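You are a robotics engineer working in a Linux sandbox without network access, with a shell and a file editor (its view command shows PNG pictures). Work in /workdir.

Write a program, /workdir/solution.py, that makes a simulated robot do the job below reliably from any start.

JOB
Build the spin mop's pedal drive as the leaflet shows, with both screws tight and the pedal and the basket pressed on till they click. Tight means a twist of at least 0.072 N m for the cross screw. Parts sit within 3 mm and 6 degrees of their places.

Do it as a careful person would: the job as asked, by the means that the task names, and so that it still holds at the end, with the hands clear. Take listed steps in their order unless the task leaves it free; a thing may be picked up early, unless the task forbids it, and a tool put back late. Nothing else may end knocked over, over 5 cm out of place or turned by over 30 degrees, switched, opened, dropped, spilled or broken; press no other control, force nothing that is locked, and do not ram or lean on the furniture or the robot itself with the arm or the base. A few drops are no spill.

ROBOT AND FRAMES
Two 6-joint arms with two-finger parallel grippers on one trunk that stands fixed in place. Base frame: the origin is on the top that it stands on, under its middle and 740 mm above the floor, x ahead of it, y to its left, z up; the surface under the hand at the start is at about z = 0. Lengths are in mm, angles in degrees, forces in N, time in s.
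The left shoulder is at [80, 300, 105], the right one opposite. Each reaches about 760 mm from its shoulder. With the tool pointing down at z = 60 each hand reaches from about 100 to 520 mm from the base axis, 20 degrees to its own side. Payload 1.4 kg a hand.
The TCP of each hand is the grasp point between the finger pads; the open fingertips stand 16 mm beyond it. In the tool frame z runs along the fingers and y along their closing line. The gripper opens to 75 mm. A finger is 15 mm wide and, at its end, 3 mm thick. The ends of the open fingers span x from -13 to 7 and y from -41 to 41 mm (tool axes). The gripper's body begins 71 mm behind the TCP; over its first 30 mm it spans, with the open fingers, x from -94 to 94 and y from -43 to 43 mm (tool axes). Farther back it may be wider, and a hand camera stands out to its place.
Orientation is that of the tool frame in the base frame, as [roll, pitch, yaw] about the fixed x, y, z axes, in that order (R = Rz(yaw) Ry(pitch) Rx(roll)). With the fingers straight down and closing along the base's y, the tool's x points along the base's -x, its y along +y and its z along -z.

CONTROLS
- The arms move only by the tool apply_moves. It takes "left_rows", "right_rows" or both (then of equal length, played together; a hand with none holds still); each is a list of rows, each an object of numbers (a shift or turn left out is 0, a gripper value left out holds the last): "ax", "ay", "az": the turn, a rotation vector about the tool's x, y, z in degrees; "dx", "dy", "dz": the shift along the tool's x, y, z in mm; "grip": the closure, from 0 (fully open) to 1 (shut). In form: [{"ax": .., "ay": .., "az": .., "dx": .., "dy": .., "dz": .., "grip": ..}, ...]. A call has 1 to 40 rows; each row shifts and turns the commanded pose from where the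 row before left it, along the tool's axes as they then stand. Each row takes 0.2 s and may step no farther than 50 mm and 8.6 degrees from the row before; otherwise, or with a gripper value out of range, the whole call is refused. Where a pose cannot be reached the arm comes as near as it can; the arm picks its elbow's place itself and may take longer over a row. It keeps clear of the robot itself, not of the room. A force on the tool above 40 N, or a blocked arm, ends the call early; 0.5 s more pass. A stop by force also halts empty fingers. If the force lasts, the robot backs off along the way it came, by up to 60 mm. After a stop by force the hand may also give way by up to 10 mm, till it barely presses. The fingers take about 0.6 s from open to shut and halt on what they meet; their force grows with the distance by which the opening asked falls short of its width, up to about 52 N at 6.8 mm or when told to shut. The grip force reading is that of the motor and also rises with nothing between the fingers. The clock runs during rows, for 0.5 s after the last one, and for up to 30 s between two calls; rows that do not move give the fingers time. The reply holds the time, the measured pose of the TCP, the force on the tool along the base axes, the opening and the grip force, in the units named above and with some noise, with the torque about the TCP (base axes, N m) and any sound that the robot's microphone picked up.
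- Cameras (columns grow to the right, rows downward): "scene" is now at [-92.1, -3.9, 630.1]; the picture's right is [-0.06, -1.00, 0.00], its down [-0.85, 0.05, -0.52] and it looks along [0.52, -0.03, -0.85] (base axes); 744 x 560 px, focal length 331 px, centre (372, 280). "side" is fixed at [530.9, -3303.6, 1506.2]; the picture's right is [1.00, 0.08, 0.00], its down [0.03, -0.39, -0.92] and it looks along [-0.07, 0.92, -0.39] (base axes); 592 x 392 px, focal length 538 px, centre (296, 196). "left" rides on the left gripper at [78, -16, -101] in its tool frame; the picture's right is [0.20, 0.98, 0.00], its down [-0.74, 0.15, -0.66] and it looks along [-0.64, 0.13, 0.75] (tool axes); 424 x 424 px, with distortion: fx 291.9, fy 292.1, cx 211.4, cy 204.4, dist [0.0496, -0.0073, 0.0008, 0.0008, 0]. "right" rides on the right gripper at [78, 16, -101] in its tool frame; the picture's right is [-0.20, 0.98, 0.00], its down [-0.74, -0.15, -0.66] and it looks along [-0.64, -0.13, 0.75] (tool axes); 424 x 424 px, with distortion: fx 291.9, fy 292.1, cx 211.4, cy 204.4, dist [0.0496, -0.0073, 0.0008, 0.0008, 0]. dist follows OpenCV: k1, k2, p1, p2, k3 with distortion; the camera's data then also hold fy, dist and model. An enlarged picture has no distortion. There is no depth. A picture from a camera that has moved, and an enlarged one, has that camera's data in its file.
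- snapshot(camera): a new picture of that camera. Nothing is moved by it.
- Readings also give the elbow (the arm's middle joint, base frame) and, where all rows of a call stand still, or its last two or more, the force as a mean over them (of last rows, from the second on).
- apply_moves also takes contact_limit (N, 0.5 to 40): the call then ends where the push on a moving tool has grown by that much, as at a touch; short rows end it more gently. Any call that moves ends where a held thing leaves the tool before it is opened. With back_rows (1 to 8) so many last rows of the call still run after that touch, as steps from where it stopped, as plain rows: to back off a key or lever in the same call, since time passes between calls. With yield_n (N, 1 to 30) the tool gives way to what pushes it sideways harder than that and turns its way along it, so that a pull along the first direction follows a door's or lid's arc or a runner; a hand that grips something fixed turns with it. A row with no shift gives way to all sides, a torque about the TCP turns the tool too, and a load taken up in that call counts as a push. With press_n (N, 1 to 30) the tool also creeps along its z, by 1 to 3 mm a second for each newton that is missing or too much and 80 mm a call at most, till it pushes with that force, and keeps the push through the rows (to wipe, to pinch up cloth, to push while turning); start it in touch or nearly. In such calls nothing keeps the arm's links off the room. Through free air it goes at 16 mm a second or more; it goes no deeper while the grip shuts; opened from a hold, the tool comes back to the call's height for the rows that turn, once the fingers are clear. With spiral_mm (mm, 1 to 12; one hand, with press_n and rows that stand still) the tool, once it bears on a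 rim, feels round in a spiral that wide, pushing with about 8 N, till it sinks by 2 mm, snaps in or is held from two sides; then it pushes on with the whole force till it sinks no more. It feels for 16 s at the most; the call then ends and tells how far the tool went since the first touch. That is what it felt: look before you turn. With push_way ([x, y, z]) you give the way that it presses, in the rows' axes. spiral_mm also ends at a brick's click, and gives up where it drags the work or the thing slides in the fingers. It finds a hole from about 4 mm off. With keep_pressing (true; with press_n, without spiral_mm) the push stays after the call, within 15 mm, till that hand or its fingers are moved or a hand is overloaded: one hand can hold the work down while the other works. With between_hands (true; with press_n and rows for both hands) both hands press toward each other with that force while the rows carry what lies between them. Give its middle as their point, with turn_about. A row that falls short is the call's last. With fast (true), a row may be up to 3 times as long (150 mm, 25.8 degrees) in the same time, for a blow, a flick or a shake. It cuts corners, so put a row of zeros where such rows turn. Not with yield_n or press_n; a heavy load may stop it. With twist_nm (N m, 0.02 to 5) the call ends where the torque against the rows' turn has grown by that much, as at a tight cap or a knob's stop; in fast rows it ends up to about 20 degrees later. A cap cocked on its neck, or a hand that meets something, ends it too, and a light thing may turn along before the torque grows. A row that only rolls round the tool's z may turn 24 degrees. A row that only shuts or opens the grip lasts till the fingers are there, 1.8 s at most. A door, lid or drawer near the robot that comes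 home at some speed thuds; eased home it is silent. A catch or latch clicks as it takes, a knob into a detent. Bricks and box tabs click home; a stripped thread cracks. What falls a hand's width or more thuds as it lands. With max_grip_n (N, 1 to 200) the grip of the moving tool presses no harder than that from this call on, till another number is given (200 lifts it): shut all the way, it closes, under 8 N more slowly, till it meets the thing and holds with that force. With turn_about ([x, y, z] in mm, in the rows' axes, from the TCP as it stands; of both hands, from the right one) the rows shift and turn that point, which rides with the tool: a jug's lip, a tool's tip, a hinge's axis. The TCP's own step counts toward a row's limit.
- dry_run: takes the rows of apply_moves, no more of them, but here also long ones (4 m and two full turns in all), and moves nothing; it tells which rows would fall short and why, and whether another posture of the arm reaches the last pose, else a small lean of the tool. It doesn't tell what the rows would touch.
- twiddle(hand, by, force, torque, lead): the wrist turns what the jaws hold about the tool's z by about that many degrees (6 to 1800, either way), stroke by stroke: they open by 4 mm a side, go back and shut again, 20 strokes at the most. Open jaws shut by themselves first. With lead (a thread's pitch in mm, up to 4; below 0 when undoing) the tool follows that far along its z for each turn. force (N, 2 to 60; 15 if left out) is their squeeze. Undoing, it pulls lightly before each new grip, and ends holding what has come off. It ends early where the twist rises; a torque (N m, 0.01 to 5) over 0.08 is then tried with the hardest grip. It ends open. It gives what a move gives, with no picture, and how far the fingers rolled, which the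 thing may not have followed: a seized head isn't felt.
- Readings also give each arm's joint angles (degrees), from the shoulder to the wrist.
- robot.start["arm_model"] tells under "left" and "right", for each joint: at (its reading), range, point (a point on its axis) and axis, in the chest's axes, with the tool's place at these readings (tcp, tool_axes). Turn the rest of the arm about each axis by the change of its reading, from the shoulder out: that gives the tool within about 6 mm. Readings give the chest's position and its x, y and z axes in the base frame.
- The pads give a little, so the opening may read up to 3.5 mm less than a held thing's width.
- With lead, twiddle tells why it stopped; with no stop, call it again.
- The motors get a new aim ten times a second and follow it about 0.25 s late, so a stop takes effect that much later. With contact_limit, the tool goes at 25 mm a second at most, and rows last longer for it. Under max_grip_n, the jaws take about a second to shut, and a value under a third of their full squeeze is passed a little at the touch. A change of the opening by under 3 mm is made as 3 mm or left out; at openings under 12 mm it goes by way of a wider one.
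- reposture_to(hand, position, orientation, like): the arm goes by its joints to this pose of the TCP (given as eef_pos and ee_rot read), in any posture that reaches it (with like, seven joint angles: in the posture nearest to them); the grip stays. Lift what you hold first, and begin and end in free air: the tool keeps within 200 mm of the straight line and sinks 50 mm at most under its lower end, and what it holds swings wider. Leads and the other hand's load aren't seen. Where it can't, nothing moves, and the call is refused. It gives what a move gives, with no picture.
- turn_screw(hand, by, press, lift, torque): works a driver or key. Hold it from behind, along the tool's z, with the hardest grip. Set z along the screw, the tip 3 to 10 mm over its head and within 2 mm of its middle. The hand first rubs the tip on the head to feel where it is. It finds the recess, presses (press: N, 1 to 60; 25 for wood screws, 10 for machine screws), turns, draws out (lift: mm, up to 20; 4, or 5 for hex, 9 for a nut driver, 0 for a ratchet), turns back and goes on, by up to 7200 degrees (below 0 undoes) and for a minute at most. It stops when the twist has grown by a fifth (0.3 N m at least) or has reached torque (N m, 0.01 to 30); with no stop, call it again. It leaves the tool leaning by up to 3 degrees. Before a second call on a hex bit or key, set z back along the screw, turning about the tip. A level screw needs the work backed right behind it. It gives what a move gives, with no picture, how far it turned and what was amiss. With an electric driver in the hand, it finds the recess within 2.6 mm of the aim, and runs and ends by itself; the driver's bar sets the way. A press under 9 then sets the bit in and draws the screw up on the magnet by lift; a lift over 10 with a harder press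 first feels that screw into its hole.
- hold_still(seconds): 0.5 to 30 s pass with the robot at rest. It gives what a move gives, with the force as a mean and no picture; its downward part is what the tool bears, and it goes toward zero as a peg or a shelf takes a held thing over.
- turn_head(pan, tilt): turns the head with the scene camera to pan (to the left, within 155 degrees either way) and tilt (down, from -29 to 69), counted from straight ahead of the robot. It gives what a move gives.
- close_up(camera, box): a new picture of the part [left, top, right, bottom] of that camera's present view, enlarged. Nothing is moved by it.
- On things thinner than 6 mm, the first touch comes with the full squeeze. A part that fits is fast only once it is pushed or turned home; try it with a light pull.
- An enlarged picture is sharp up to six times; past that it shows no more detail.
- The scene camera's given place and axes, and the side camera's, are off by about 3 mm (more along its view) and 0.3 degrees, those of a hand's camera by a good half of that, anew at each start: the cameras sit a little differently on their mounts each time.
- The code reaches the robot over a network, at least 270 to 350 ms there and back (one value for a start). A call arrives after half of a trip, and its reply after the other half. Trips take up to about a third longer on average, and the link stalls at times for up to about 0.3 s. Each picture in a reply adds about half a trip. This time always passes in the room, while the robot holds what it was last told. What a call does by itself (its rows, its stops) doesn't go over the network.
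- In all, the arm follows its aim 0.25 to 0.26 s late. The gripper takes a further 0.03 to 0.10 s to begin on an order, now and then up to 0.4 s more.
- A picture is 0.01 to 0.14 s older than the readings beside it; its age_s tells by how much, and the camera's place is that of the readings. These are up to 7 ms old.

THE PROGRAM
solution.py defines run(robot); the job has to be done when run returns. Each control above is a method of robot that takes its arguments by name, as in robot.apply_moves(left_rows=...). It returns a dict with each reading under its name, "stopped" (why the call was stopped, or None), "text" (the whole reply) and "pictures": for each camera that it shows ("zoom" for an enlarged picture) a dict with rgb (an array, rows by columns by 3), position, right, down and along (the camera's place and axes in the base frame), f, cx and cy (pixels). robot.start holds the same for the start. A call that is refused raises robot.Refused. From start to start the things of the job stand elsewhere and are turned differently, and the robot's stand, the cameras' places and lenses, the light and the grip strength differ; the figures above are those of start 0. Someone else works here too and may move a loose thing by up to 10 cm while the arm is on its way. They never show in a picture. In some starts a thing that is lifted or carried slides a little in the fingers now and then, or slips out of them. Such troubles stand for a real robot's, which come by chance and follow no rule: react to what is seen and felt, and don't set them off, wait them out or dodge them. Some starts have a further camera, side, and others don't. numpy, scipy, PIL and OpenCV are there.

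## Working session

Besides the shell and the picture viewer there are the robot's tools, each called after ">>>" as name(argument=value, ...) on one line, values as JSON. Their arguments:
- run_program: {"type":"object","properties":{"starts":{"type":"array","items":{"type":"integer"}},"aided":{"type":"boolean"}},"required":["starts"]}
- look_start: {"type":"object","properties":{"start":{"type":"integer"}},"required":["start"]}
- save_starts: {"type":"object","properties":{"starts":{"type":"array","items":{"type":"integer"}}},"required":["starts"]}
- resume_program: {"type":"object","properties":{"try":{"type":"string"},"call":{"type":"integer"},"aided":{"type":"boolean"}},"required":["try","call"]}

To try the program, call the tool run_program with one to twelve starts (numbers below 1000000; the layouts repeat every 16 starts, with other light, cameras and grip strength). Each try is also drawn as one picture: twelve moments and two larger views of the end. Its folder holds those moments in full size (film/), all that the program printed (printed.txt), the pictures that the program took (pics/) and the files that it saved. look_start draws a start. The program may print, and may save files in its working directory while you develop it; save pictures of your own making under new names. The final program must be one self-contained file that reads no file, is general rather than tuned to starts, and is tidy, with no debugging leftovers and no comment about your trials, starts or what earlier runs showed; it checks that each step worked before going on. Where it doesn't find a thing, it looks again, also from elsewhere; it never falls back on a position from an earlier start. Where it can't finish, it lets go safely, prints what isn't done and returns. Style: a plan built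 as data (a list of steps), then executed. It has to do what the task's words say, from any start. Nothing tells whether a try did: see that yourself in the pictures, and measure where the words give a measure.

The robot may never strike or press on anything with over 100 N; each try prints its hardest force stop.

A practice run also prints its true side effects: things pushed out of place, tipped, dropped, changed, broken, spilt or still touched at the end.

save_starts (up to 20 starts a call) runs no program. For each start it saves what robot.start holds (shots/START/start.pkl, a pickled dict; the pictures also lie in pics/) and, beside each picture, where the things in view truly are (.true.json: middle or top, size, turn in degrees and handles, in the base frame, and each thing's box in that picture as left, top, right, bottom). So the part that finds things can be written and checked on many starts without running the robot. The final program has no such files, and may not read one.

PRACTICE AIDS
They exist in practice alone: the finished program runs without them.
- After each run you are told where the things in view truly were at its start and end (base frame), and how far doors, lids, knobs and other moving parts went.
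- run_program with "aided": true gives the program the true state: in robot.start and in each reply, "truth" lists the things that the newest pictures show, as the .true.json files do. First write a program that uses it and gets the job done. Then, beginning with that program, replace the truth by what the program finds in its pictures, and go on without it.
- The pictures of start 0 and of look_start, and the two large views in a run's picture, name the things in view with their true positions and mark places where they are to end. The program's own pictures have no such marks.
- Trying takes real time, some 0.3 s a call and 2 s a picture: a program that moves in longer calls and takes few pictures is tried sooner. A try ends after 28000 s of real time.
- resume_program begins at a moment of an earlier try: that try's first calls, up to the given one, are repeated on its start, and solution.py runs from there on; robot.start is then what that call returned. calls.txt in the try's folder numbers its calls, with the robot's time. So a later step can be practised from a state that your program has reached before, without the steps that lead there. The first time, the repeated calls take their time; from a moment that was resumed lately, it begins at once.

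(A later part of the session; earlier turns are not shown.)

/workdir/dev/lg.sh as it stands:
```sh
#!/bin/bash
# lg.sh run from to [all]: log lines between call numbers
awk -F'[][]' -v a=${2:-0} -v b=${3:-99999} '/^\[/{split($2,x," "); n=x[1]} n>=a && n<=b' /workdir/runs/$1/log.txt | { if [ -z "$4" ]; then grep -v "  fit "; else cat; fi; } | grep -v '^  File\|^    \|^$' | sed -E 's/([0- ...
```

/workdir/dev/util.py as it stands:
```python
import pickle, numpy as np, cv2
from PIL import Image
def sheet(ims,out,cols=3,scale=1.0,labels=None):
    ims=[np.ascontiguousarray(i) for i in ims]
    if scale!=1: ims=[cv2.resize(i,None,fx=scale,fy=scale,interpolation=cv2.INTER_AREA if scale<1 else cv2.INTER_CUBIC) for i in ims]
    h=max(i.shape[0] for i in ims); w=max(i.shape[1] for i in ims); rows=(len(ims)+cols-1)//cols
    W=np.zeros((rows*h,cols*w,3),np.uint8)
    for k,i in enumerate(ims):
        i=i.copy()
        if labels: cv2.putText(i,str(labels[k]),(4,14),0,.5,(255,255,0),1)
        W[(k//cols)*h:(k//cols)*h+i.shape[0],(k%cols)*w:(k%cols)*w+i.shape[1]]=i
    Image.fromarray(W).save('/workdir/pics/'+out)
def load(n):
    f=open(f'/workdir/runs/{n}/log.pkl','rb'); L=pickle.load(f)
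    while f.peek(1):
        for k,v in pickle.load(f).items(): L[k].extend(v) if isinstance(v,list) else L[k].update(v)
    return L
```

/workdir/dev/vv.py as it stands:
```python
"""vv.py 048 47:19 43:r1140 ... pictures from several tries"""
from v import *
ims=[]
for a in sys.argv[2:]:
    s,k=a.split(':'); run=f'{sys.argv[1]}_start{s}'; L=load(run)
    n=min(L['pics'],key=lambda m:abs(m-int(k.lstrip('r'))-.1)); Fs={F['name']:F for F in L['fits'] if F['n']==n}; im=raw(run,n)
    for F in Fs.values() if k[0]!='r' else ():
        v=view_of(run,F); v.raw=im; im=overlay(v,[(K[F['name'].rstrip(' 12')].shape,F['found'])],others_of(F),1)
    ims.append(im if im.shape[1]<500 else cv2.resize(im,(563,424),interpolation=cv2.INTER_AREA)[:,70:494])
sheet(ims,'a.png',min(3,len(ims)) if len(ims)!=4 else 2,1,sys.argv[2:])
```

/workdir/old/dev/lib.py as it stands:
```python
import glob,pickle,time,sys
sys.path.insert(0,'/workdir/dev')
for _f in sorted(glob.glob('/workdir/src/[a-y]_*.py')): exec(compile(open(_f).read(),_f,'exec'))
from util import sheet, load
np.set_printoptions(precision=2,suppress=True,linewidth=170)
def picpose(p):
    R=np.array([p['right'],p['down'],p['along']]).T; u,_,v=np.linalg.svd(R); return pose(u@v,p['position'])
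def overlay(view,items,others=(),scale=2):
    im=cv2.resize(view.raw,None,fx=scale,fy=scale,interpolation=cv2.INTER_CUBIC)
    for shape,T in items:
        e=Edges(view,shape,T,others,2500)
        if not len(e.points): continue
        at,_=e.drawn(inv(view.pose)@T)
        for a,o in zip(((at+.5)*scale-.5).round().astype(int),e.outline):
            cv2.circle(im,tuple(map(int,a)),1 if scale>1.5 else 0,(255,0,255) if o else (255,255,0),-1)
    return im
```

>>> run_program(starts=[0,1,2,3,5,7,8,10,11,12,13,14], aided=true)

```text
start 0: the program ran to its end; ended at 446 s after 318 calls; force stops 0; side effects: none; picture: runs/051_start0/film.png
truly, at the start (base frame, mm): gear housing middle [406.0, -62.0, 18.0], turned -104.0 degrees; toothed bar middle [83.0, 128.0, 10.0], turned 140.0 degrees; return spring middle [401.0, 127.0, 12.0], turned 106.0 degrees; yellow gear middle [336.0, -227.0, 15.0], turned -73.0 degrees; red spindle middle [394.0, -335.0, 32.0], turned -108.0 degrees; white gear middle [275.0, 192.0, 15.0], turned 54.0 degrees; gear cover middle [410.0, 322.0, 19.0], turned 103.0 degrees; cross screw middle [181.0, -196.0, 3.0], turned -71.0 degrees; spin basket middle [543.0, -256.0, 31.0], turned 88.0 degrees; pedal middle [361.0, -454.0, 8.0], turned -17.0 degrees; screw block middle [249.0, -336.0, 6.0], turned -90.0 degrees; spring rest middle [401.0, 126.0, 5.0], turned -74.0 degrees; leaflet middle [615.0, 150.0, 133.0], turned -90.0 degrees; cross screwdriver middle [200.0, -60.0, 15.0], turned -121.0 degrees
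truly, at the end (base frame, mm): gear housing middle [356.0, -80.0, 18.0], turned -30.0 degrees; toothed bar middle [306.0, -69.0, 15.0], turned -30.0 degrees; return spring middle [340.0, -3.0, 11.0], turned -30.0 degrees; yellow gear middle [336.0, -227.0, 15.0], turned -73.0 degrees; red spindle middle [394.0, -335.0, 32.0], turned -108.0 degrees; white gear middle [275.0, 192.0, 15.0], turned 54.0 degrees; gear cover middle [405.0, 414.0, 19.0], turned 104.0 degrees; cross screw middle [181.0, -196.0, 3.0], turned -71.0 degrees; spin basket middle [543.0, -256.0, 31.0], turned 88.0 degrees; pedal middle [361.0, -454.0, 8.0], turned -17.0 degrees; screw block middle [249.0, -336.0, 6.0], turned -90.0 degrees; spring rest middle [401.0, 126.0, 5.0], turned -74.0 degrees; cross screwdriver middle [200.0, -60.0, 15.0], turned -121.0 degrees; leaflet middle [615.0, 150.0, 133.0], turned -90.0 degrees
Trying to lay the spring behind the bar: the spring is not seen in its place.
END

start 1: the program ran to its end; ended at 419 s after 292 calls; force stops 0; side effects: none; picture: runs/051_start1/film.png
truly, at the start (base frame, mm): gear housing middle [405.0, 246.0, 18.0], turned 23.0 degrees; toothed bar middle [209.0, 392.0, 10.0], turned -122.0 degrees; return spring middle [383.0, 435.0, 12.0], turned 64.0 degrees; yellow gear middle [326.0, 60.0, 15.0], turned -85.0 degrees; red spindle middle [78.0, 0.0, 32.0], turned -174.0 degrees; white gear middle [282.0, 551.0, 15.0], turned 70.0 degrees; gear cover middle [442.0, 598.0, 19.0], turned -73.0 degrees; cross screw middle [210.0, -94.0, 3.0], turned -131.0 degrees; spin basket middle [460.0, -117.0, 31.0], turned 135.0 degrees; pedal middle [534.0, 52.0, 8.0], turned -124.0 degrees; spring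 rest middle [383.0, 434.0, 5.0], turned -116.0 degrees; screw block middle [251.0, -33.0, 6.0], turned -92.0 degrees; cross screwdriver middle [193.0, 216.0, 15.0], turned -97.0 degrees; finned base middle [271.0, -709.0, 103.0], turned -92.0 degrees
truly, at the end (base frame, mm): gear housing middle [340.0, 241.0, 18.0], turned -119.0 degrees; toothed bar middle [350.0, 292.0, 15.0], turned -119.0 degrees; return spring middle [416.0, 260.0, 11.0], turned 60.0 degrees; yellow gear middle [326.0, 60.0, 15.0], turned -85.0 degrees; red spindle middle [78.0, 0.0, 32.0], turned -174.0 degrees; white gear middle [282.0, 551.0, 15.0], turned 70.0 degrees; gear cover middle [442.0, 598.0, 19.0], turned -73.0 degrees; cross screw middle [210.0, -94.0, 3.0], turned -131.0 degrees; spin basket middle [460.0, -117.0, 31.0], turned 135.0 degrees; pedal middle [534.0, 52.0, 8.0], turned -124.0 degrees; cross screwdriver middle [193.0, 216.0, 15.0], turned -97.0 degrees; spring rest middle [383.0, 434.0, 5.0], turned -116.0 degrees; screw block middle [251.0, -33.0, 6.0], turned -92.0 degrees; leaflet middle [631.0, 411.0, 133.0], turned -92.0 degrees; cross screwdriver middle [88.0, -644.0, 15.0], turned -92.0 degrees; finned base middle [271.0, -709.0, 103.0], turned -92.0 degrees
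Trying to lay the spring behind the bar: the spring is not seen in its place.
END

start 2: the program ran to its end; ended at 722 s after 518 calls; force stops 0; side effects: none; picture: runs/051_start2/film.png
truly, at the start (base frame, mm): gear housing middle [366.0, -124.0, 18.0], turned -88.0 degrees; toothed bar middle [345.0, 61.0, 10.0], turned -102.0 degrees; return spring middle [448.0, 30.0, 12.0], turned 79.0 degrees; yellow gear middle [177.0, -309.0, 15.0], turned -57.0 degrees; red spindle middle [533.0, -158.0, 32.0], turned 176.0 degrees; white gear middle [123.0, 130.0, 15.0], turned 178.0 degrees; gear cover middle [376.0, 200.0, 19.0], turned 176.0 degrees; cross screw middle [492.0, -178.0, 3.0], turned -1.0 degrees; spin basket middle [407.0, -394.0, 31.0], turned 94.0 degrees; pedal middle [547.0, -275.0, 8.0], turned -150.0 degrees; screw block middle [253.0, -353.0, 6.0], turned -91.0 degrees; leaflet middle [608.0, 121.0, 133.0], turned -89.0 degrees; spring rest middle [448.0, 29.0, 5.0], turned -101.0 degrees; cross screwdriver middle [226.0, -82.0, 15.0], turned -97.0 degrees
truly, at the end (base frame, mm): gear housing middle [350.0, -129.0, 18.0], turned -124.0 degrees; toothed bar middle [365.0, -79.0, 15.0], turned -124.0 degrees; return spring middle [426.0, -118.0, 11.0], turned 56.0 degrees; yellow gear middle [177.0, -309.0, 15.0], turned -57.0 degrees; red spindle middle [533.0, -158.0, 32.0], turned 176.0 degrees; white gear middle [123.0, 130.0, 15.0], turned 178.0 degrees; gear cover middle [376.0, 200.0, 19.0], turned 176.0 degrees; cross screw middle [492.0, -178.0, 3.0], turned -1.0 degrees; spin basket middle [407.0, -394.0, 31.0], turned 94.0 degrees; pedal middle [547.0, -275.0, 8.0], turned -150.0 degrees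; screw block middle [253.0, -353.0, 6.0], turned -91.0 degrees; cross screwdriver middle [226.0, -82.0, 15.0], turned -97.0 degrees; spring rest middle [448.0, 29.0, 5.0], turned -101.0 degrees; leaflet middle [608.0, 121.0, 133.0], turned -89.0 degrees
Trying to lay the spring behind the bar: the spring is not seen in its place.
Trying to lay the spring behind the bar: the spring is not where it was seen.
Trying to lay the spring behind the bar: the spring is not where it was seen.
Trying to lay the spring behind the bar: the spring does not go into its place.
END

start 3: the program ran to its end; ended at 407 s after 291 calls; force stops 0; side effects: none; picture: runs/051_start3/film.png
truly, at the start (base frame, mm): gear housing middle [374.0, -93.0, 18.0], turned -94.0 degrees; toothed bar middle [350.0, 52.0, 10.0], turned 95.0 degrees; return spring middle [454.0, 73.0, 12.0], turned 91.0 degrees; yellow gear middle [500.0, -215.0, 15.0], turned 138.0 degrees; red spindle middle [507.0, -321.0, 32.0], turned -177.0 degrees; white gear middle [200.0, 168.0, 15.0], turned 46.0 degrees; gear cover middle [424.0, 239.0, 19.0], turned 61.0 degrees; cross screw middle [73.0, -166.0, 3.0], turned -58.0 degrees; cross screw middle [441.0, -287.0, 3.0], turned 13.0 degrees; spin basket middle [441.0, -433.0, 31.0], turned 105.0 degrees; pedal middle [157.0, -206.0, 8.0], turned -99.0 degrees; screw block middle [242.0, -360.0, 6.0], turned -94.0 degrees; cross screwdriver middle [235.0, -185.0, 15.0], turned -91.0 degrees; spring rest middle [454.0, 72.0, 5.0], turned -89.0 degrees; leaflet middle [641.0, 99.0, 133.0], turned -94.0 degrees
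truly, at the end (base frame, mm): gear housing middle [185.0, 25.0, 18.0], turned -180.0 degrees; toothed bar middle [235.0, 41.0, 15.0], turned -180.0 degrees; return spring middle [238.0, -32.0, 11.0], turned 1.0 degrees; yellow gear middle [500.0, -215.0, 15.0], turned 138.0 degrees; red spindle middle [507.0, -321.0, 32.0], turned -177.0 degrees; white gear middle [200.0, 168.0, 15.0], turned 46.0 degrees; gear cover middle [424.0, 239.0, 19.0], turned 61.0 degrees; cross screw middle [73.0, -166.0, 3.0], turned -58.0 degrees; cross screw middle [441.0, -287.0, 3.0], turned 13.0 degrees; spin basket middle [441.0, -433.0, 31.0], turned 105.0 degrees; pedal middle [157.0, -206.0, 8.0], turned -99.0 degrees; screw block middle [242.0, -360.0, 6.0], turned -94.0 degrees; cross screwdriver middle [235.0, -185.0, 15.0], turned -91.0 degrees; spring rest middle [454.0, 73.0, 5.0], turned -89.0 degrees; leaflet middle [641.0, 99.0, 133.0], turned -94.0 degrees
Trying to lay the spring behind the bar: the spring is not seen in its place.
Trying to lay the spring behind the bar: the fingers missed the spring.
END

start 5: the program ran to its end; ended at 572 s after 384 calls; force stops 0; side effects: none; picture: runs/051_start5/film.png
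truly, at the start (base frame, mm): gear housing middle [368.0, -69.0, 18.0], turned -92.0 degrees; toothed bar middle [165.0, 105.0, 10.0], turned -20.0 degrees; return spring middle [398.0, 95.0, 12.0], turned 73.0 degrees; yellow gear middle [152.0, -128.0, 15.0], turned -73.0 degrees; red spindle middle [443.0, -341.0, 32.0], turned -27.0 degrees; white gear middle [290.0, 126.0, 15.0], turned 27.0 degrees; gear cover middle [244.0, 297.0, 19.0], turned 30.0 degrees; cross screw middle [556.0, -143.0, 3.0], turned 24.0 degrees; spin basket middle [274.0, -474.0, 31.0], turned -160.0 degrees; pedal middle [642.0, -212.0, 8.0], turned 172.0 degrees; screw block middle [273.0, -338.0, 6.0], turned -89.0 degrees; spring rest middle [398.0, 93.0, 5.0], turned -107.0 degrees; leaflet middle [610.0, 168.0, 133.0], turned -89.0 degrees; cross screwdriver middle [227.0, -86.0, 15.0], turned -92.0 degrees
truly, at the end (base frame, mm): gear housing middle [401.0, -41.0, 18.0], turned 1.0 degrees; toothed bar middle [352.0, -58.0, 15.0], turned 1.0 degrees; return spring middle [398.0, 95.0, 12.0], turned 73.0 degrees; yellow gear middle [152.0, -128.0, 15.0], turned -73.0 degrees; red spindle middle [460.0, -8.0, 37.0], turned 19.0 degrees; white gear middle [290.0, 126.0, 15.0], turned 27.0 degrees; gear cover middle [401.0, -12.0, 32.0], turned 2.0 degrees; cross screw middle [556.0, -143.0, 3.0], turned 24.0 degrees; spin basket middle [460.0, -8.0, 84.0], turned -71.0 degrees; pedal middle [353.0, -100.0, 23.0], turned 180.0 degrees; screw block middle [273.0, -338.0, 6.0], turned -89.0 degrees; cross screwdriver middle [227.0, -86.0, 15.0], turned -92.0 degrees; spring rest middle [398.0, 93.0, 5.0], turned -107.0 degrees; leaflet middle [610.0, 168.0, 133.0], turned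 -89.0 degrees
END

start 7: the program ran to its end; ended at 326 s after 222 calls; force stops 0; side effects: none; picture: runs/051_start7/film.png
truly, at the start (base frame, mm): gear housing middle [406.0, -89.0, 18.0], turned 114.0 degrees; toothed bar middle [137.0, 98.0, 10.0], turned -109.0 degrees; yellow gear middle [142.0, 6.0, 15.0], turned 127.0 degrees; red spindle middle [202.0, -227.0, 32.0], turned -136.0 degrees; white gear middle [335.0, 225.0, 15.0], turned 175.0 degrees; gear cover middle [280.0, 353.0, 19.0], turned 19.0 degrees; cross screw middle [361.0, -447.0, 3.0], turned -90.0 degrees; spin basket middle [369.0, -341.0, 31.0], turned -95.0 degrees; pedal middle [589.0, -246.0, 8.0], turned 121.0 degrees; screw block middle [258.0, -324.0, 6.0], turned -90.0 degrees; spring rest middle [459.0, 85.0, 5.0], turned -59.0 degrees; leaflet middle [625.0, 162.0, 133.0], turned -90.0 degrees; cross screwdriver middle [238.0, -59.0, 15.0], turned -90.0 degrees
truly, at the end (base frame, mm): gear housing middle [410.0, -88.0, 18.0], turned 115.0 degrees; toothed bar middle [445.0, -126.0, 15.0], turned 114.0 degrees; return spring middle [379.0, -160.0, 11.0], turned 115.0 degrees; yellow gear middle [142.0, 6.0, 15.0], turned 127.0 degrees; red spindle middle [202.0, -227.0, 32.0], turned -136.0 degrees; white gear middle [335.0, 225.0, 15.0], turned 175.0 degrees; gear cover middle [280.0, 353.0, 19.0], turned 19.0 degrees; cross screw middle [361.0, -447.0, 3.0], turned -90.0 degrees; spin basket middle [369.0, -341.0, 31.0], turned -95.0 degrees; pedal middle [589.0, -246.0, 8.0], turned 121.0 degrees; screw block middle [258.0, -324.0, 6.0], turned -90.0 degrees; cross screwdriver middle [238.0, -59.0, 15.0], turned -90.0 degrees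; spring rest middle [459.0, 85.0, 5.0], turned -59.0 degrees; leaflet middle [625.0, 162.0, 133.0], turned -90.0 degrees
Trying to lay the spring behind the bar: the spring is not seen in its place.
END

start 8: the program ran to its end; ended at 464 s after 321 calls; force stops 0; side effects: none; picture: runs/051_start8/film.png
truly, at the start (base frame, mm): gear housing middle [343.0, 15.0, 18.0], turned -87.0 degrees; toothed bar middle [265.0, 197.0, 10.0], turned -92.0 degrees; return spring middle [405.0, 155.0, 12.0], turned 124.0 degrees; yellow gear middle [534.0, -81.0, 15.0], turned 135.0 degrees; red spindle middle [384.0, -218.0, 32.0], turned 20.0 degrees; white gear middle [95.0, 139.0, 15.0], turned -52.0 degrees; gear cover middle [347.0, 357.0, 19.0], turned 161.0 degrees; spin basket middle [381.0, -374.0, 31.0], turned 92.0 degrees; pedal middle [344.0, -132.0, 8.0], turned 170.0 degrees; spring rest middle [406.0, 154.0, 5.0], turned -56.0 degrees; screw block middle [250.0, -269.0, 6.0], turned -89.0 degrees; leaflet middle [590.0, 202.0, 133.0], turned -86.0 degrees; cross screwdriver middle [217.0, -33.0, 15.0], turned -81.0 degrees
truly, at the end (base frame, mm): gear housing middle [343.0, 12.0, 18.0], turned -88.0 degrees; toothed bar middle [265.0, 197.0, 10.0], turned -92.0 degrees; return spring middle [405.0, 155.0, 12.0], turned 124.0 degrees; yellow gear middle [534.0, -81.0, 15.0], turned 135.0 degrees; red spindle middle [376.0, -47.0, 37.0], turned 48.0 degrees; white gear middle [95.0, 139.0, 15.0], turned -52.0 degrees; gear cover middle [372.0, 12.0, 32.0], turned -88.0 degrees; cross screw middle [381.0, 48.0, 42.0], turned 139.0 degrees; spin basket middle [381.0, -374.0, 31.0], turned 92.0 degrees; pedal middle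 [344.0, -132.0, 8.0], turned 170.0 degrees; screw block middle [250.0, -269.0, 6.0], turned -89.0 degrees; spring rest middle [406.0, 154.0, 5.0], turned -56.0 degrees; cross screwdriver middle [217.0, -33.0, 15.0], turned -81.0 degrees; leaflet middle [590.0, 202.0, 133.0], turned -86.0 degrees
Trying to stand screw 1 in its hole: the screw 1 has slipped from the fingers.
Trying to stand screw 1 in its hole: the left hand cannot reach that far.
Trying to stand screw 1 in its hole: no hand can bring the screw 1 to its place.
Trying to stand screw 1 in its hole: no hand can bring the screw 1 to its place.
Trying to stand screw 1 in its hole: no hand can bring the screw 1 to its place.
GAVE UP at 7 5 attempts have failed
END

start 10: the program ran to its end; ended at 419 s after 314 calls; force stops 0; side effects: none; picture: runs/051_start10/film.png
truly, at the start (base frame, mm): gear housing middle [384.0, -29.0, 18.0], turned -83.0 degrees; toothed bar middle [359.0, 160.0, 10.0], turned -84.0 degrees; yellow gear middle [381.0, -234.0, 15.0], turned -135.0 degrees; red spindle middle [590.0, -182.0, 32.0], turned 126.0 degrees; white gear middle [191.0, 132.0, 15.0], turned -117.0 degrees; gear cover middle [403.0, 326.0, 19.0], turned -92.0 degrees; spin basket middle [433.0, -422.0, 31.0], turned -51.0 degrees; pedal middle [101.0, -138.0, 8.0], turned 67.0 degrees; screw block middle [268.0, -318.0, 6.0], turned -89.0 degrees; spring rest middle [476.0, 108.0, 5.0], turned -58.0 degrees; leaflet middle [622.0, 176.0, 133.0], turned -91.0 degrees; cross screwdriver middle [246.0, -75.0, 15.0], turned -100.0 degrees
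truly, at the end (base frame, mm): gear housing middle [381.0, -119.0, 18.0], turned -30.0 degrees; toothed bar middle [359.0, 160.0, 10.0], turned -84.0 degrees; yellow gear middle [381.0, -234.0, 15.0], turned -135.0 degrees; red spindle middle [449.0, -121.0, 37.0], turned 137.0 degrees; white gear middle [191.0, 132.0, 15.0], turned -117.0 degrees; gear cover middle [396.0, -94.0, 32.0], turned -30.0 degrees; cross screw middle [348.0, -27.0, 39.0], turned 76.0 degrees; spin basket middle [433.0, -422.0, 31.0], turned -51.0 degrees; pedal middle [101.0, -138.0, 8.0], turned 67.0 degrees; screw block middle [268.0, -318.0, 6.0], turned -89.0 degrees; cross screwdriver middle [246.0, -75.0, 15.0], turned -100.0 degrees; spring rest middle [476.0, 108.0, 5.0], turned -58.0 degrees; leaflet middle [622.0, 176.0, 133.0], turned -91.0 degrees
Trying to stand screw 1 in its hole: the screw 1 has slipped from the fingers.
END

start 11: the program ran to its end; ended at 570 s after 355 calls; force stops 0; side effects: none; picture: runs/051_start11/film.png
truly, at the start (base frame, mm): gear housing middle [374.0, -174.0, 18.0], turned 92.0 degrees; toothed bar middle [431.0, 74.0, 10.0], turned -135.0 degrees; return spring middle [332.0, 31.0, 12.0], turned 74.0 degrees; yellow gear middle [137.0, -436.0, 15.0], turned 102.0 degrees; red spindle middle [343.0, -308.0, 32.0], turned -48.0 degrees; white gear middle [125.0, 34.0, 15.0], turned 15.0 degrees; gear cover middle [381.0, 247.0, 19.0], turned 118.0 degrees; spin basket middle [442.0, -438.0, 31.0], turned 150.0 degrees; pedal middle [232.0, -281.0, 8.0], turned -96.0 degrees; screw block middle [269.0, -432.0, 6.0], turned -89.0 degrees; cross screwdriver middle [194.0, -128.0, 15.0], turned -81.0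 degrees; spring rest middle [332.0, 29.0, 5.0], turned -106.0 degrees; leaflet middle [623.0, 62.0, 133.0], turned -89.0 degrees
truly, at the end (base frame, mm): gear housing middle [242.0, 116.0, 18.0], turned -117.0 degrees; toothed bar middle [248.0, 168.0, 17.0], turned -116.0 degrees; return spring middle [332.0, 31.0, 12.0], turned 74.0 degrees; yellow gear middle [137.0, -436.0, 15.0], turned 102.0 degrees; red spindle middle [343.0, -308.0, 32.0], turned -48.0 degrees; white gear middle [125.0, 34.0, 15.0], turned 15.0 degrees; gear cover middle [381.0, 247.0, 19.0], turned 118.0 degrees; cross screw middle [522.0, -220.0, 3.0], turned 118.0 degrees; spin basket middle [442.0, -438.0, 31.0], turned 150.0 degrees; pedal middle [232.0, -281.0, 8.0], turned -96.0 degrees; screw block middle [269.0, -432.0, 6.0], turned -89.0 degrees; cross screwdriver middle [194.0, -128.0, 15.0], turned -81.0 degrees; spring rest middle [332.0, 29.0, 5.0], turned -106.0 degrees; leaflet middle [623.0, 62.0, 133.0], turned -89.0 degrees
Trying to lay the toothed bar in its channel: the bar is not seen in its place.
Trying to lay the toothed bar in its channel: the fingers missed the bar.
Trying to lay the toothed bar in its channel: the fingers missed the bar.
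Trying to lay the toothed bar in its channel: the fingers missed the bar.
Trying to lay the toothed bar in its channel: the fingers missed the bar.
GAVE UP at 1 5 attempts have failed
END

start 12: the program ran to its end; ended at 538 s after 381 calls; force stops 0; side effects: none; picture: runs/051_start12/film.png
truly, at the start (base frame, mm): gear housing middle [358.0, 29.0, 18.0], turned -86.0 degrees; toothed bar middle [249.0, 243.0, 10.0], turned 94.0 degrees; return spring middle [440.0, 186.0, 12.0], turned 101.0 degrees; yellow gear middle [195.0, -133.0, 15.0], turned -118.0 degrees; red spindle middle [544.0, -51.0, 32.0], turned -176.0 degrees; white gear middle [408.0, 284.0, 15.0], turned -100.0 degrees; gear cover middle [238.0, 367.0, 19.0], turned -149.0 degrees; spin basket middle [396.0, -319.0, 31.0], turned -170.0 degrees; pedal middle [378.0, -183.0, 8.0], turned 46.0 degrees; spring rest middle [441.0, 185.0, 5.0], turned -79.0 degrees; leaflet middle [614.0, 235.0, 133.0], turned -95.0 degrees; screw block middle [211.0, -231.0, 6.0], turned -95.0 degrees; cross screwdriver middle [173.0, 28.0, 15.0], turned -99.0 degrees
truly, at the end (base frame, mm): gear housing middle [342.0, 20.0, 18.0], turned 60.0 degrees; toothed bar middle [330.0, -30.0, 15.0], turned 60.0 degrees; return spring middle [440.0, 186.0, 12.0], turned 101.0 degrees; red spindle middle [345.0, 87.0, 37.0], turned -145.0 degrees; white gear middle [299.0, 9.0, 20.0], turned 164.0 degrees; gear cover middle [317.0, 35.0, 32.0], turned 60.0 degrees; cross screw middle [433.0, -104.0, 3.0], turned -93.0 degrees; spin basket middle [396.0, -319.0, 31.0], turned -170.0 degrees; pedal middle [378.0, -183.0, 8.0], turned 46.0 degrees; screw block middle [211.0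, -231.0, 6.0], turned -95.0 degrees; spring rest middle [441.0, 185.0, 5.0], turned -79.0 degrees; cross screwdriver middle [173.0, 28.0, 15.0], turned -99.0 degrees; leaflet middle [614.0, 235.0, 133.0], turned -95.0 degrees
Trying to put the white gear on the first pin: the left arm was stopped: stopped in row 5 (left hand): the held thing left the tool; the commanded pose is now the measured one.
END

start 13: the program ran to its end; ended at 565 s after 387 calls; force stops 0; side effects: none; picture: runs/051_start13/film.png
truly, at the start (base frame, mm): gear housing middle [346.0, -95.0, 18.0], turned -97.0 degrees; toothed bar middle [165.0, 82.0, 10.0], turned -36.0 degrees; return spring middle [371.0, 47.0, 12.0], turned 71.0 degrees; yellow gear middle [147.0, -49.0, 15.0], turned 52.0 degrees; red spindle middle [374.0, -245.0, 32.0], turned 134.0 degrees; white gear middle [340.0, 140.0, 15.0], turned -64.0 degrees; gear cover middle [305.0, 329.0, 19.0], turned -78.0 degrees; spin basket middle [465.0, -452.0, 31.0], turned -111.0 degrees; pedal middle [447.0, -220.0, 8.0], turned -107.0 degrees; screw block middle [215.0, -351.0, 6.0], turned -97.0 degrees; spring rest middle [371.0, 46.0, 5.0], turned -109.0 degrees; cross screwdriver middle [226.0, -85.0, 15.0], turned -97.0 degrees; leaflet middle [616.0, 74.0, 133.0], turned -99.0 degrees
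truly, at the end (base frame, mm): gear housing middle [360.0, -121.0, 18.0], turned -1.0 degrees; toothed bar middle [309.0, -136.0, 15.0], turned -1.0 degrees; return spring middle [371.0, 47.0, 12.0], turned 71.0 degrees; yellow gear middle [147.0, -49.0, 15.0], turned 52.0 degrees; red spindle middle [420.0, -91.0, 37.0], turned 166.0 degrees; white gear middle [340.0, 140.0, 15.0], turned -64.0 degrees; gear cover middle [360.0, -92.0, 32.0], turned -1.0 degrees; cross screw middle [518.0, -179.0, 3.0], turned -89.0 degrees; spin basket middle [420.0, -91.0, 84.0], turned -104.0 degrees; pedal middle [309.0, -178.0, 23.0], turned 179.0 degrees; screw block middle [215.0, -351.0, 6.0], turned -97.0 degrees; cross screwdriver middle [226.0, -85.0, 15.0], turned -97.0 degrees; spring rest middle [371.0, 46.0, 5.0], turned -109.0 degrees; leaflet middle [616.0, 74.0, 133.0], turned -99.0 degrees
END

start 14: the program ran to its end; ended at 611 s after 413 calls; force stops 0; side effects: none; picture: runs/051_start14/film.png
truly, at the start (base frame, mm): gear housing middle [354.0, 35.0, 18.0], turned 3.0 degrees; toothed bar middle [229.0, 306.0, 10.0], turned -112.0 degrees; return spring middle [304.0, 192.0, 12.0], turned 79.0 degrees; yellow gear middle [209.0, -7.0, 15.0], turned -106.0 degrees; red spindle middle [513.0, -169.0, 32.0], turned 100.0 degrees; white gear middle [243.0, 481.0, 15.0], turned 66.0 degrees; gear cover middle [382.0, 422.0, 19.0], turned -86.0 degrees; cross screw middle [245.0, -260.0, 3.0], turned -25.0 degrees; spin basket middle [373.0, -177.0, 31.0], turned 86.0 degrees; pedal middle [103.0, -150.0, 8.0], turned 93.0 degrees; spring rest middle [304.0, 191.0, 5.0], turned -101.0 degrees; leaflet middle [569.0,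 382.0, 133.0], turned -90.0 degrees; screw block middle [243.0, -142.0, 6.0], turned -88.0 degrees; cross screwdriver middle [177.0, 150.0, 15.0], turned -80.0 degrees
truly, at the end (base frame, mm): gear housing middle [357.0, 21.0, 18.0], turned -61.0 degrees; toothed bar middle [319.0, 57.0, 15.0], turned -60.0 degrees; return spring middle [304.0, 192.0, 12.0], turned 79.0 degrees; yellow gear middle [392.0, 21.0, 20.0], turned -119.0 degrees; red spindle middle [413.0, -16.0, 37.0], turned 109.0 degrees; white gear middle [369.0, 63.0, 20.0], turned -17.0 degrees; gear cover middle [383.0, 35.0, 32.0], turned -60.0 degrees; cross screw middle [543.0, 30.0, 3.0], turned 0.0 degrees; cross screw middle [245.0, -260.0, 3.0], turned -25.0 degrees; spin basket middle [373.0, -177.0, 31.0], turned 86.0 degrees; pedal middle [103.0, -150.0, 8.0], turned 93.0 degrees; spring rest middle [304.0, 191.0, 5.0], turned -101.0 degrees; cross screwdriver middle [177.0, 150.0, 15.0], turned -80.0 degrees; screw block middle [243.0, -142.0, 6.0], turned -88.0 degrees; leaflet middle [569.0, 382.0, 133.0], turned -90.0 degrees
Trying to put the yellow gear on the middle pin: the yellow gear is not where it was seen.
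END
```

```bash
cd /workdir; echo "== 11"; bash dev/lg.sh 051_start11 60 999 | grep -v "direct\|tilt" | sed -n '/STATE 1/,$p' | cut -c1-120; echo == slides; grep -h "slid\|bar at" runs/051_start*/log.txt | sed -E 's/  +/ /g' | cut -c1-70 | tr '\n' ';' | sed 's/\[[0-9]* [0-9]*s\]//g'
```

```text
== 11
[137 209s] === STATE 1 bar wall 5.8
[145 223s] settled after 0
[150 230s] pick miss [0.29 0.22 1.42]
[151 232s] closed 16.1
[163 254s] settled after 4
[163 254s] lined up 7.5 [ 0.2 -2.8 14.5 2.3 -0.6 0. ]
[170 265s] sunk 4 [-0.1 -6.5 4.6 -0.6 -0.4 0.1] [-1.7 1.3 2.2]
[174 271s] FORCED ON STOP
[176 271s] seated? [ 0. -7.8 3.9 -2.9 0.8 0.2]
[181 277s] seated? [ 0.3 -7.2 4.5 -4. -0.2 0.4]
[186 287s] seated? [ 0.6 -6.2 3.6 -2.6 -0.4 0.2]
[186 287s] TROUBLE the bar is not seen in its place 
[191 294s] seated? [ 0.5 -6.2 3.9 -2.3 -0. 0.1]
[196 305s] seated? [-0.8 -6.9 3.7 -2.8 1.6 0.3]
[201 314s] seated? [-0.6 -7.1 3.4 -2.1 2.5 0.5]
[214 337s] settled after 5
[219 344s] pick miss [-0.78 -0.04 -0.71]
[220 347s] closed 0.0
[224 353s] TROUBLE the fingers missed the bar 
[229 358s] seated? [ 0.4 -8.9 6.5 -4.2 1.6 0.5]
[234 366s] seated? [-0.3 -7.9 5.3 -4. -0. 0.1]
[239 377s] seated? [-0.4 -8.1 7.1 -5.2 0.6 0.1]
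[239 377s] sites 323 stay 87.59 best [81.05 81.57 81.64] [265.17 102.93] -115.46 [8.1, 2.9, 2.2, 1.2, 1.0, 2.4, 9.2, 9.1
[247 395s] settled after 2
[252 402s] pick miss [0.55 0.79 0.19]
[253 403s] closed 11.1
[268 424s] settled after 1
[274 433s] pick miss [-0.13 -0.21 0.17]
[275 435s] closed 0.0
[279 441s] TROUBLE the fingers missed the bar 
[284 447s] seated? [ 0.5 -7.7 3.9 -2.8 -0.1 0.4]
[289 457s] seated? [-0.6 -6.5 3.1 -2.5 0.8 0.4]
[294 467s] seated? [ 0.8 -6.8 3. -2.6 1.3 0.3]
[303 482s] settled after 1
[308 490s] pick miss [-0.55 -0.35 -0.85]
[309 491s] closed 0.0
[313 498s] TROUBLE the fingers missed the bar 
[318 503s] seated? [ 0.3 -7.6 4.1 -3. 0.2 0.4]
[323 512s] seated? [-0.1 -6.7 3.8 -3.5 -0.2 -0.1]
[329 526s] seated? [-0.5 -6.4 3.6 -3. 1.9 0.1]
[338 542s] settled after 1
[345 553s] pick miss [-0.14 0.22 0.48]
[346 555s] closed 0.0
[350 561s] TROUBLE the fingers missed the bar 
[353 567s] GAVE UP 5 attempts have failed
[353 567s] === STATE end wall 14.3
[355 570s] cpu 43.76 rss 261
== slides
 slid [ 0.2 -4. 0.8 0. -0. 0. ]; bar at [-50.22 -44.69 4.92]; slid [ 0.1 -4.3 1.5 0.2 -0. -0.2]; bar at [-49.77 -44.92 4.85]; slid [ 0.5 -2.9 1.1 0.6 -0.4 -0.2]; bar at [-49.15 -44.46 4.83]; slid [ 0.6 -4. 1.9 0.2 -0.2 -0.7]; bar at [-49.18 -44.69 4.72]; slid [ 0.9 -3.9 2. -0.3 0. -0.2]; bar at [-49.07 -44.69 4.75]; slid [-0.6 -2.6 1.9 0.4 0.2 0.2]; slid [ 0.2 -3.8 1.1 0.5 0.1 -0.3]; bar at [-49.87 -44.97 4.86]; slid [-0.5 -2.5 1. 0.4 0.3 -0.3]; slid [-0.1 -3.2 0.9 0.3 0. -0.4]; bar at [-49.45 -44.8 4.82]; slid [-0. -3.5 0.4 0.2 0. -0.3]; bar at [-49.5 -44.22 4.83]; slid [ 0.3 -3.3 0.8 0.6 0. -0.1]; bar at [-49.42 -43.89 4.85];
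```

```bash
cd /workdir; for s in 7 2 3; do echo "== $s"; bash dev/lg.sh 051_start$s 60 999 | grep -v "settled\|direct\|tilt" | sed -n '/STATE 2/,$p' | cut -c1-100 | awk '/seated/{if(p)next; p=1; print; next}{p=0; print}'; done; echo == 8;  bash dev/lg.sh 051_start8 60 999 | grep -v "settled\|tilt" | sed -n '/FORCED/,$p' | cut -c1-100
```

```text
== 7
[116 165s] === STATE 2 spring wall 4.8
[140 200s] pick miss [0.09 0.76 1.52]
[141 201s] closed 10.6
[156 226s] lined up 8 [ 0.1 -1.3 12.7 -0.6 0.2 -0.2]
[168 244s] sunk -0.5 [ 0.3 -3.4 0.5 1.3 0.2 -0.2] [-4.5 -2.2 9.2]
[180 258s] seated? [ 0.6 -1.9 3.1 -19.3 0.1 -0.3]
[185 269s] TROUBLE the spring is not seen in its place 
[188 272s] seated? [ 0.3 -1.6 3.9 -21. 0.1 -0.3]
[198 288s] ease in [0. 4.64 0. ] 6.56
[212 311s] pick miss [ 2.01 0.23 -0.24]
[213 313s] closed 10.6
[214 315s] eased [ 0.5 0.8 3.6 -20.9 0.3 0.5]
[220 321s] seated? [-0.9 0.4 -0.2 0.5 -0. -0.1]
[220 321s] === STATE end wall 8.8
[222 326s] cpu 30.16 rss 240
== 2
[181 236s] === STATE 2 spring wall 7.2
[198 263s] pick miss [-0.94 -1.01 0.48]
[199 265s] closed 10.3
[214 289s] lined up 8 [ 0.2 3.9 9. -0.3 -0.3 0.7]
[219 296s] sunk 4 [-0.5 2.7 4. -0.1 -0.4 0.7] [-2.8 4.6 1.5]
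[224 304s] FORCED LEAN
[231 313s] seated? [-0.8 2.7 4.6 17.5 -0.1 1.3]
[236 319s] TROUBLE the spring is not seen in its place 
[251 340s] ease in [ 0. 5.66 -0. ] 6.28
[258 350s] TROUBLE the spring is not where it was seen 
[279 360s] on housing 0.85 0.88 0.24
[294 397s] ease in [-0. -1.23 0. ] 9.28
[301 409s] TROUBLE the spring is not where it was seen 
[322 420s] on housing 0.83 0.87 0.17
[327 438s] seated? [-0.8 -4.2 0.2 18.8 -0.6 -3.8]
[353 474s] pick miss [-0.26 0.71 -0.97]
[354 476s] closed 10.1
[363 488s] lined up 8 [ 1. -0.3 12.7 -0.1 -0.9 -0. ]
[368 495s] sunk -0.5 [ 1.3 -0.6 5.2 0.4 0.4 0.1] [-2.9 -1.7 6.2]
[375 506s] lined up 8 [ 1.8 -1. 15.1 -0.7 -0.8 -0.1]
[379 511s] sunk -0.5 [ 0.5 -0.3 6.5 0. 0.7 -0.1] [-2.1 -1.1 5.2]
[383 515s] lined up 8 [-0.6 -0.7 15. -0.4 -0.9 -0.2]
[388 523s] sunk -0.5 [-0.3 -0.5 5.3 0.4 0.5 -0. ] [-3.2 -1.8 6.3]
[398 540s] lined up 8 [ 3.5 -1.7 16. -0.6 -1. 0.1]
[402 546s] sunk -0.5 [ 0.7 -0.5 6.7 0.2 0.8 0. ] [-2.2 -2.2 5. ]
[407 553s] lined up 8 [ 0.5 0.6 13.8 -0.5 -0.3 0. ]
[411 559s] sunk -0.5 [-0.1 0.1 6.1 -0.1 1.2 0.1] [-5.8 -4.6 4.9]
[417 567s] lined up 8 [ 1.7 -2.1 16.2 0.2 -1.2 0. ]
[421 573s] sunk -0.5 [ 0.6 -1.8 6.7 0.8 0.2 0.1] [-2.3 -0.6 5. ]
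[430 588s] lined up 8 [ 3.1 0.2 16.3 -0.8 -0.6 0.4]
[435 596s] sunk -0.5 [ 1.8 0.1 6.1 -0.2 1.1 0.5] [-3.2 -1.7 6.3]
[453 621s] TROUBLE the spring does not go into its place 
[456 628s] sites 700 stay inf best [78.35 78.49 78.94] [ 370.19 -148.79] -125.43 [3.5, 6.3, 1.7, 1.3
[472 655s] pick miss [-2.1 -0.25 -1.37]
[473 656s] closed 10.6
[494 687s] pick miss [ 0.64 0.22 -0.78]
[495 689s] closed 10.1
[505 704s] lined up 8 [ 0.7 -0.4 14.3 0.1 -1.1 -0.2]
[509 710s] sunk -0.5 [-2.4 1.2 -0.6 1.1 0.8 -0.2] [-2.1 -1.5 0.4]
[516 716s] seated? [-1.1 1.4 -0.5 0.3 0.3 -0. ]
[516 716s] === STATE end wall 21.1
[518 721s] cpu 66.74 rss 259
== 3
[188 248s] === STATE 2 spring wall 7.5
[207 276s] pick miss [1.38 0.71 1.3 ]
[208 277s] closed 10.5
[218 294s] lined up 8 [ 0.6 -4. 14.4 -0.7 -0.4 -0.1]
[226 305s] sunk 4 [ 0.2 -2.2 4.3 1.1 0.5 -0.1] [-0.3 1.1 4.9]
[230 310s] FORCED LEAN
[232 310s] seated? [ 1.3 -1.2 3.3 -15.9 -0. 1.9]
[242 327s] TROUBLE the spring is not seen in its place 
[247 334s] seated? [ 1.2 -0.6 2.7 -15.9 -0.2 1.6]
[257 347s] ease in [-0. -3.92 0. ] 6.74
[279 389s] pick miss [ 2.52 -2.13 -19.97]
[280 390s] closed 0.0
[284 396s] TROUBLE the fingers missed the spring 
[289 401s] seated? [ 0.5 -0.5 -0.4 -0.3 -0. 0.5]
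[289 401s] === STATE end wall 11.7
[291 407s] cpu 40.29 rss 254
== 8
[215 325s] FORCED DROP
[215 325s] TROUBLE the screw 1 has slipped from the fingers 
[236 331s] on cover 0.83 0.96 0.33
[251 363s] screw 1 direct inf relay 18.74
[258 373s] TROUBLE the left hand cannot reach that far 
[261 376s] seated? [17.9 29.3 2.2 -0.5 17.1 3.5]
[271 392s] sites 462 stay 65.90 best [60.76 60.91 61.09] [371.66 6.27] -89.25 [9.1, 5.7, 9.9, 9.1, 9
[283 412s] pick miss [-1.23 -1.46 1.7 ]
[284 414s] closed 26.4
[291 423s] screw 1 direct inf relay inf
[291 423s] TROUBLE no hand can bring the screw 1 to its place 
[304 438s] screw 1 direct inf relay inf
[304 438s] TROUBLE no hand can bring the screw 1 to its place 
[317 455s] screw 1 direct inf relay inf
[317 455s] TROUBLE no hand can bring the screw 1 to its place 
[318 458s] GAVE UP 5 attempts have failed
[318 458s] === STATE end wall 12.7
[321 464s] cpu 30.49 rss 259
```

```bash
cd /workdir; bash dev/lg.sh 051_start8 236 271 all | grep "screw" | cut -c1-110 | tail -12; echo; bash dev/lg.sh 051_start11 201 220 all | grep " bar" | cut -c1-110; echo;  bash dev/lg.sh 051_start2 225 363 all | grep "fit [lr].* spring" | cut -c1-110; echo; bash dev/lg.sh 051_start3 257 280 all | grep -v housing | cut -c1-150
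```

```text
[236 331s] fit scene screw 1 0.87/0.78 sh0.85 d [-0.9 -2.2 -1.6] r [41.8 30.2 14.4]
[236 331s] fit scene screw 1 0.87/0.80 sh0.96 d [-0.6 0.3 0.1] r [ 3.4 47.4 2.7]
[236 331s] fit scene screw 1 0.84/0.78 sh0.86 d [-0.5 2.8 -1.8] r [-39.8 24.4 -6.4]
[236 331s] fit scene screw 1 0.66/0.69 sh0.87 d [-6. 3.6 -0.2] r [-29.5 -17.4 5.7]
[241 349s] fit right screw 1 0.34/0.39 sh0.93 d [-11.4 -28.5 6.7] r [ 8.2 -30.5 -1.2]
[246 357s] fit right screw 1 0.40/0.47 sh1.00 d [ -9.7 -33.4 3.4] r [ 6.6 -31.9 -1.5]
[251 363s] fit right screw 1 0.39/0.41 sh0.89 d [ -6.8 -38.1 3.9] r [ 7.3 -29.5 -2.5]
[251 363s] screw 1 direct inf relay 18.74
[258 373s] fit left screw 1 0.62/0.77 sh1.00 d [-4.8 0.1 -0.2] r [-3.4 16.9 6.8]
[261 376s] fit left screw 1 0.70/0.81 sh1.00 d [-14.4 -33.3 4.1] r [ 4.1 -15.3 4.7]
[266 385s] fit left screw 1 0.34/0.46 sh0.84 d [-13.5 -40.5 1.7] r [ 4.7 -11.6 4. ]
[271 392s] fit left screw 1 0.59/0.52 sh0.84 d [ -5.2 -34.3 1.7] r [ 4.1 -18.8 2.3]

[201 314s] fit left bar 0.93/0.91 sh0.86 d [-5.8 3.5 3.4] r [3.3 0.6 0.5]
[201 314s] bar direct 7.34 relay inf
[206 320s] fit left bar 0.85/0.82 sh0.98 d [-0.8 -0.2 0.9] r [-1.5 1.9 0. ]
[209 324s] fit left bar 0.75/0.75 sh0.98 d [-1.2 0.1 1.7] r [ 3.6 -0.5 -0.1]

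[226 304s] fit left spring 0.56/0.56 sh0.96 d [-3.3 1. 3.5] r [ 8.1 14.6 1. ]
[231 313s] fit left spring 0.60/0.60 sh1.00 d [-2.6 1.1 5.7] r [ 8.7 15.7 1.4]
[236 319s] fit left spring 0.56/0.56 sh1.00 d [-2.5 0.5 4.4] r [ 9.4 17. 1.1]
[241 325s] fit left spring 0.57/0.57 sh1.00 d [-2.5 0.8 5.1] r [ 9.3 16.6 1. ]
[246 335s] fit left spring 0.52/0.52 sh0.97 d [-3.4 1. 4. ] r [17.6 31.2 0.5]
[251 340s] fit left spring 0.60/0.60 sh0.99 d [-3.4 0.9 4.3] r [10.1 17.7 -0.5]
[258 350s] fit right spring 0.57/0.57 sh1.00 d [ 2.6 -1.6 -1.4] r [ 0.9 2.4 -1. ]
[284 377s] fit right spring 0.55/0.55 sh0.90 d [ 4.5 -2. 0.7] r [ 8.1 12.3 -7.2]
[289 386s] fit right spring 0.60/0.60 sh0.82 d [ 1.1 3.6 -0.6] r [ 7.7 12.1 -5.8]
[294 397s] fit right spring 0.53/0.53 sh0.83 d [ 2.2 -2.3 0.4] r [15.9 25.1 -5.4]
[301 409s] fit left spring 0.54/0.54 sh0.69 d [ 2.1 -2.6 -2.2] r [ 0.2 -0.8 2.3]
[327 438s] fit left spring 0.63/0.63 sh0.72 d [ 6.2 -4.3 -1.8] r [ 9.9 16.1 -4. ]
[332 444s] fit left spring 0.52/0.52 sh0.92 d [-1.2 -3.3 1.9] r [11.4 18.1 -5.2]
[337 450s] fit left spring 0.72/0.72 sh0.76 d [ 3.8 -3.1 1.9] r [10.7 18.7 -0.4]
[344 460s] fit right spring 0.73/0.73 sh1.00 d [-5.7 3.4 2.2] r [0.8 1.2 0.3]
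[347 463s] fit right spring 0.62/0.62 sh0.57 d [ 3.2 -2.6 -6.3] r [-0.3 -0.1 -0.4]
[356 478s] fit right spring (held) 0.61/0.61 sh0.84 d [ 1. -0. -4.3] r [ 0.1 -0.1 0.3]
[359 481s] fit right spring (held) 0.73/0.73 sh0.85 d [ 2.9 0.4 -4.2] r [-0. 0.1 -0. ]

[257 347s] fit left spring 0.76/0.76 sh1.00 d [ 1.2 -1.1 2.4] r [-15.7 -0.2 1.9]
[257 347s] seated? [ 1.2 -0.9 3. -15.9 -0.3 1.9]
[257 347s] ease in [-0. -3.92 0. ] 6.74
[264 360s] fit right spring 0.65/0.65 sh1.00 d [ 0.2 -0.1 0.9] r [-0.7 0. 0.1]
[267 363s] fit right spring 0.70/0.70 sh0.99 d [ 0.1 -0.1 -0.1] r [0.3 0.1 0.2]
[276 385s] settled after 8
[279 389s] pick miss [ 2.52 -2.13 -19.97]
[280 390s] closed 0.0
```

```bash
cd /workdir/dev; python vv.py 051 2:258 2:347 2:356 8:258 8:261 11:209; python - <<'EOF'
from lib import *
for c in load('051_start3')['calls']:
    if 264<c[0]<281: print(c[0],c[2].get('rows'),c[2]['tool'][:3,3].round(1),degrees(c[2]['q']).round(1),np.round(c[3]['right_contact_force']))
EOF
```

```text
265 6 [241.  -29.5  47.6] [ 61.3  25.8   0.6 -20.6  -4.1  27.1] [2. 5. 3.]
268 7 [240.8 -29.1  47.8] [ 61.3  25.8   0.6 -20.6  -3.9  27.1] [3. 4. 3.]
269 7 [240.6 -29.3  48. ] [ 61.4  25.8   0.7 -20.6  -3.9  27.1] [1. 2. 2.]
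270 7 [240.5 -29.2  47.9] [ 61.4  25.8   0.7 -20.6  -3.9  27. ] [1. 0. 2.]
271 7 [240.4 -29.4  47.7] [ 61.3  25.7   0.7 -20.7  -3.8  26.9] [-1. -1.  2.]
272 7 [240.4 -28.9  47.8] [ 61.2  25.7   0.7 -20.8  -3.7  26.9] [0. 2. 3.]
273 7 [240.4 -29.1  47.8] [ 61.3  25.6   0.9 -20.9  -3.8  26.9] [-1. -2.  2.]
274 7 [240.3 -28.9  47.9] [ 61.3  25.6   0.9 -20.9  -3.7  26.9] [0. 0. 2.]
275 7 [240.6 -28.6  47.8] [ 61.3  25.6   0.8 -21.   -3.9  26.7] [-0.  1.  3.]
276 7 [240.6 -28.5  47.8] [ 61.3  25.6   0.8 -21.   -3.9  26.7] [1. 1. 2.]
277 3 [240.4 -29.   47.6] [ 61.2  25.7   0.8 -20.8  -3.9  26.7] [-1. -1.  4.]
278 3 [240.5 -30.5  47.4] [ 61.4  26.    0.7 -20.5  -4.2  26.7] [-2. -2.  6.]
279 1 [240.2 -31.1  47.9] [ 61.4  25.8   0.8 -20.4  -4.2  26.7] [0. 1. 3.]
280 1 [240.3 -31.2  46.3] [ 61.4  25.7   1.2 -20.9  -4.3  26.8] [1. 2. 0.]
```

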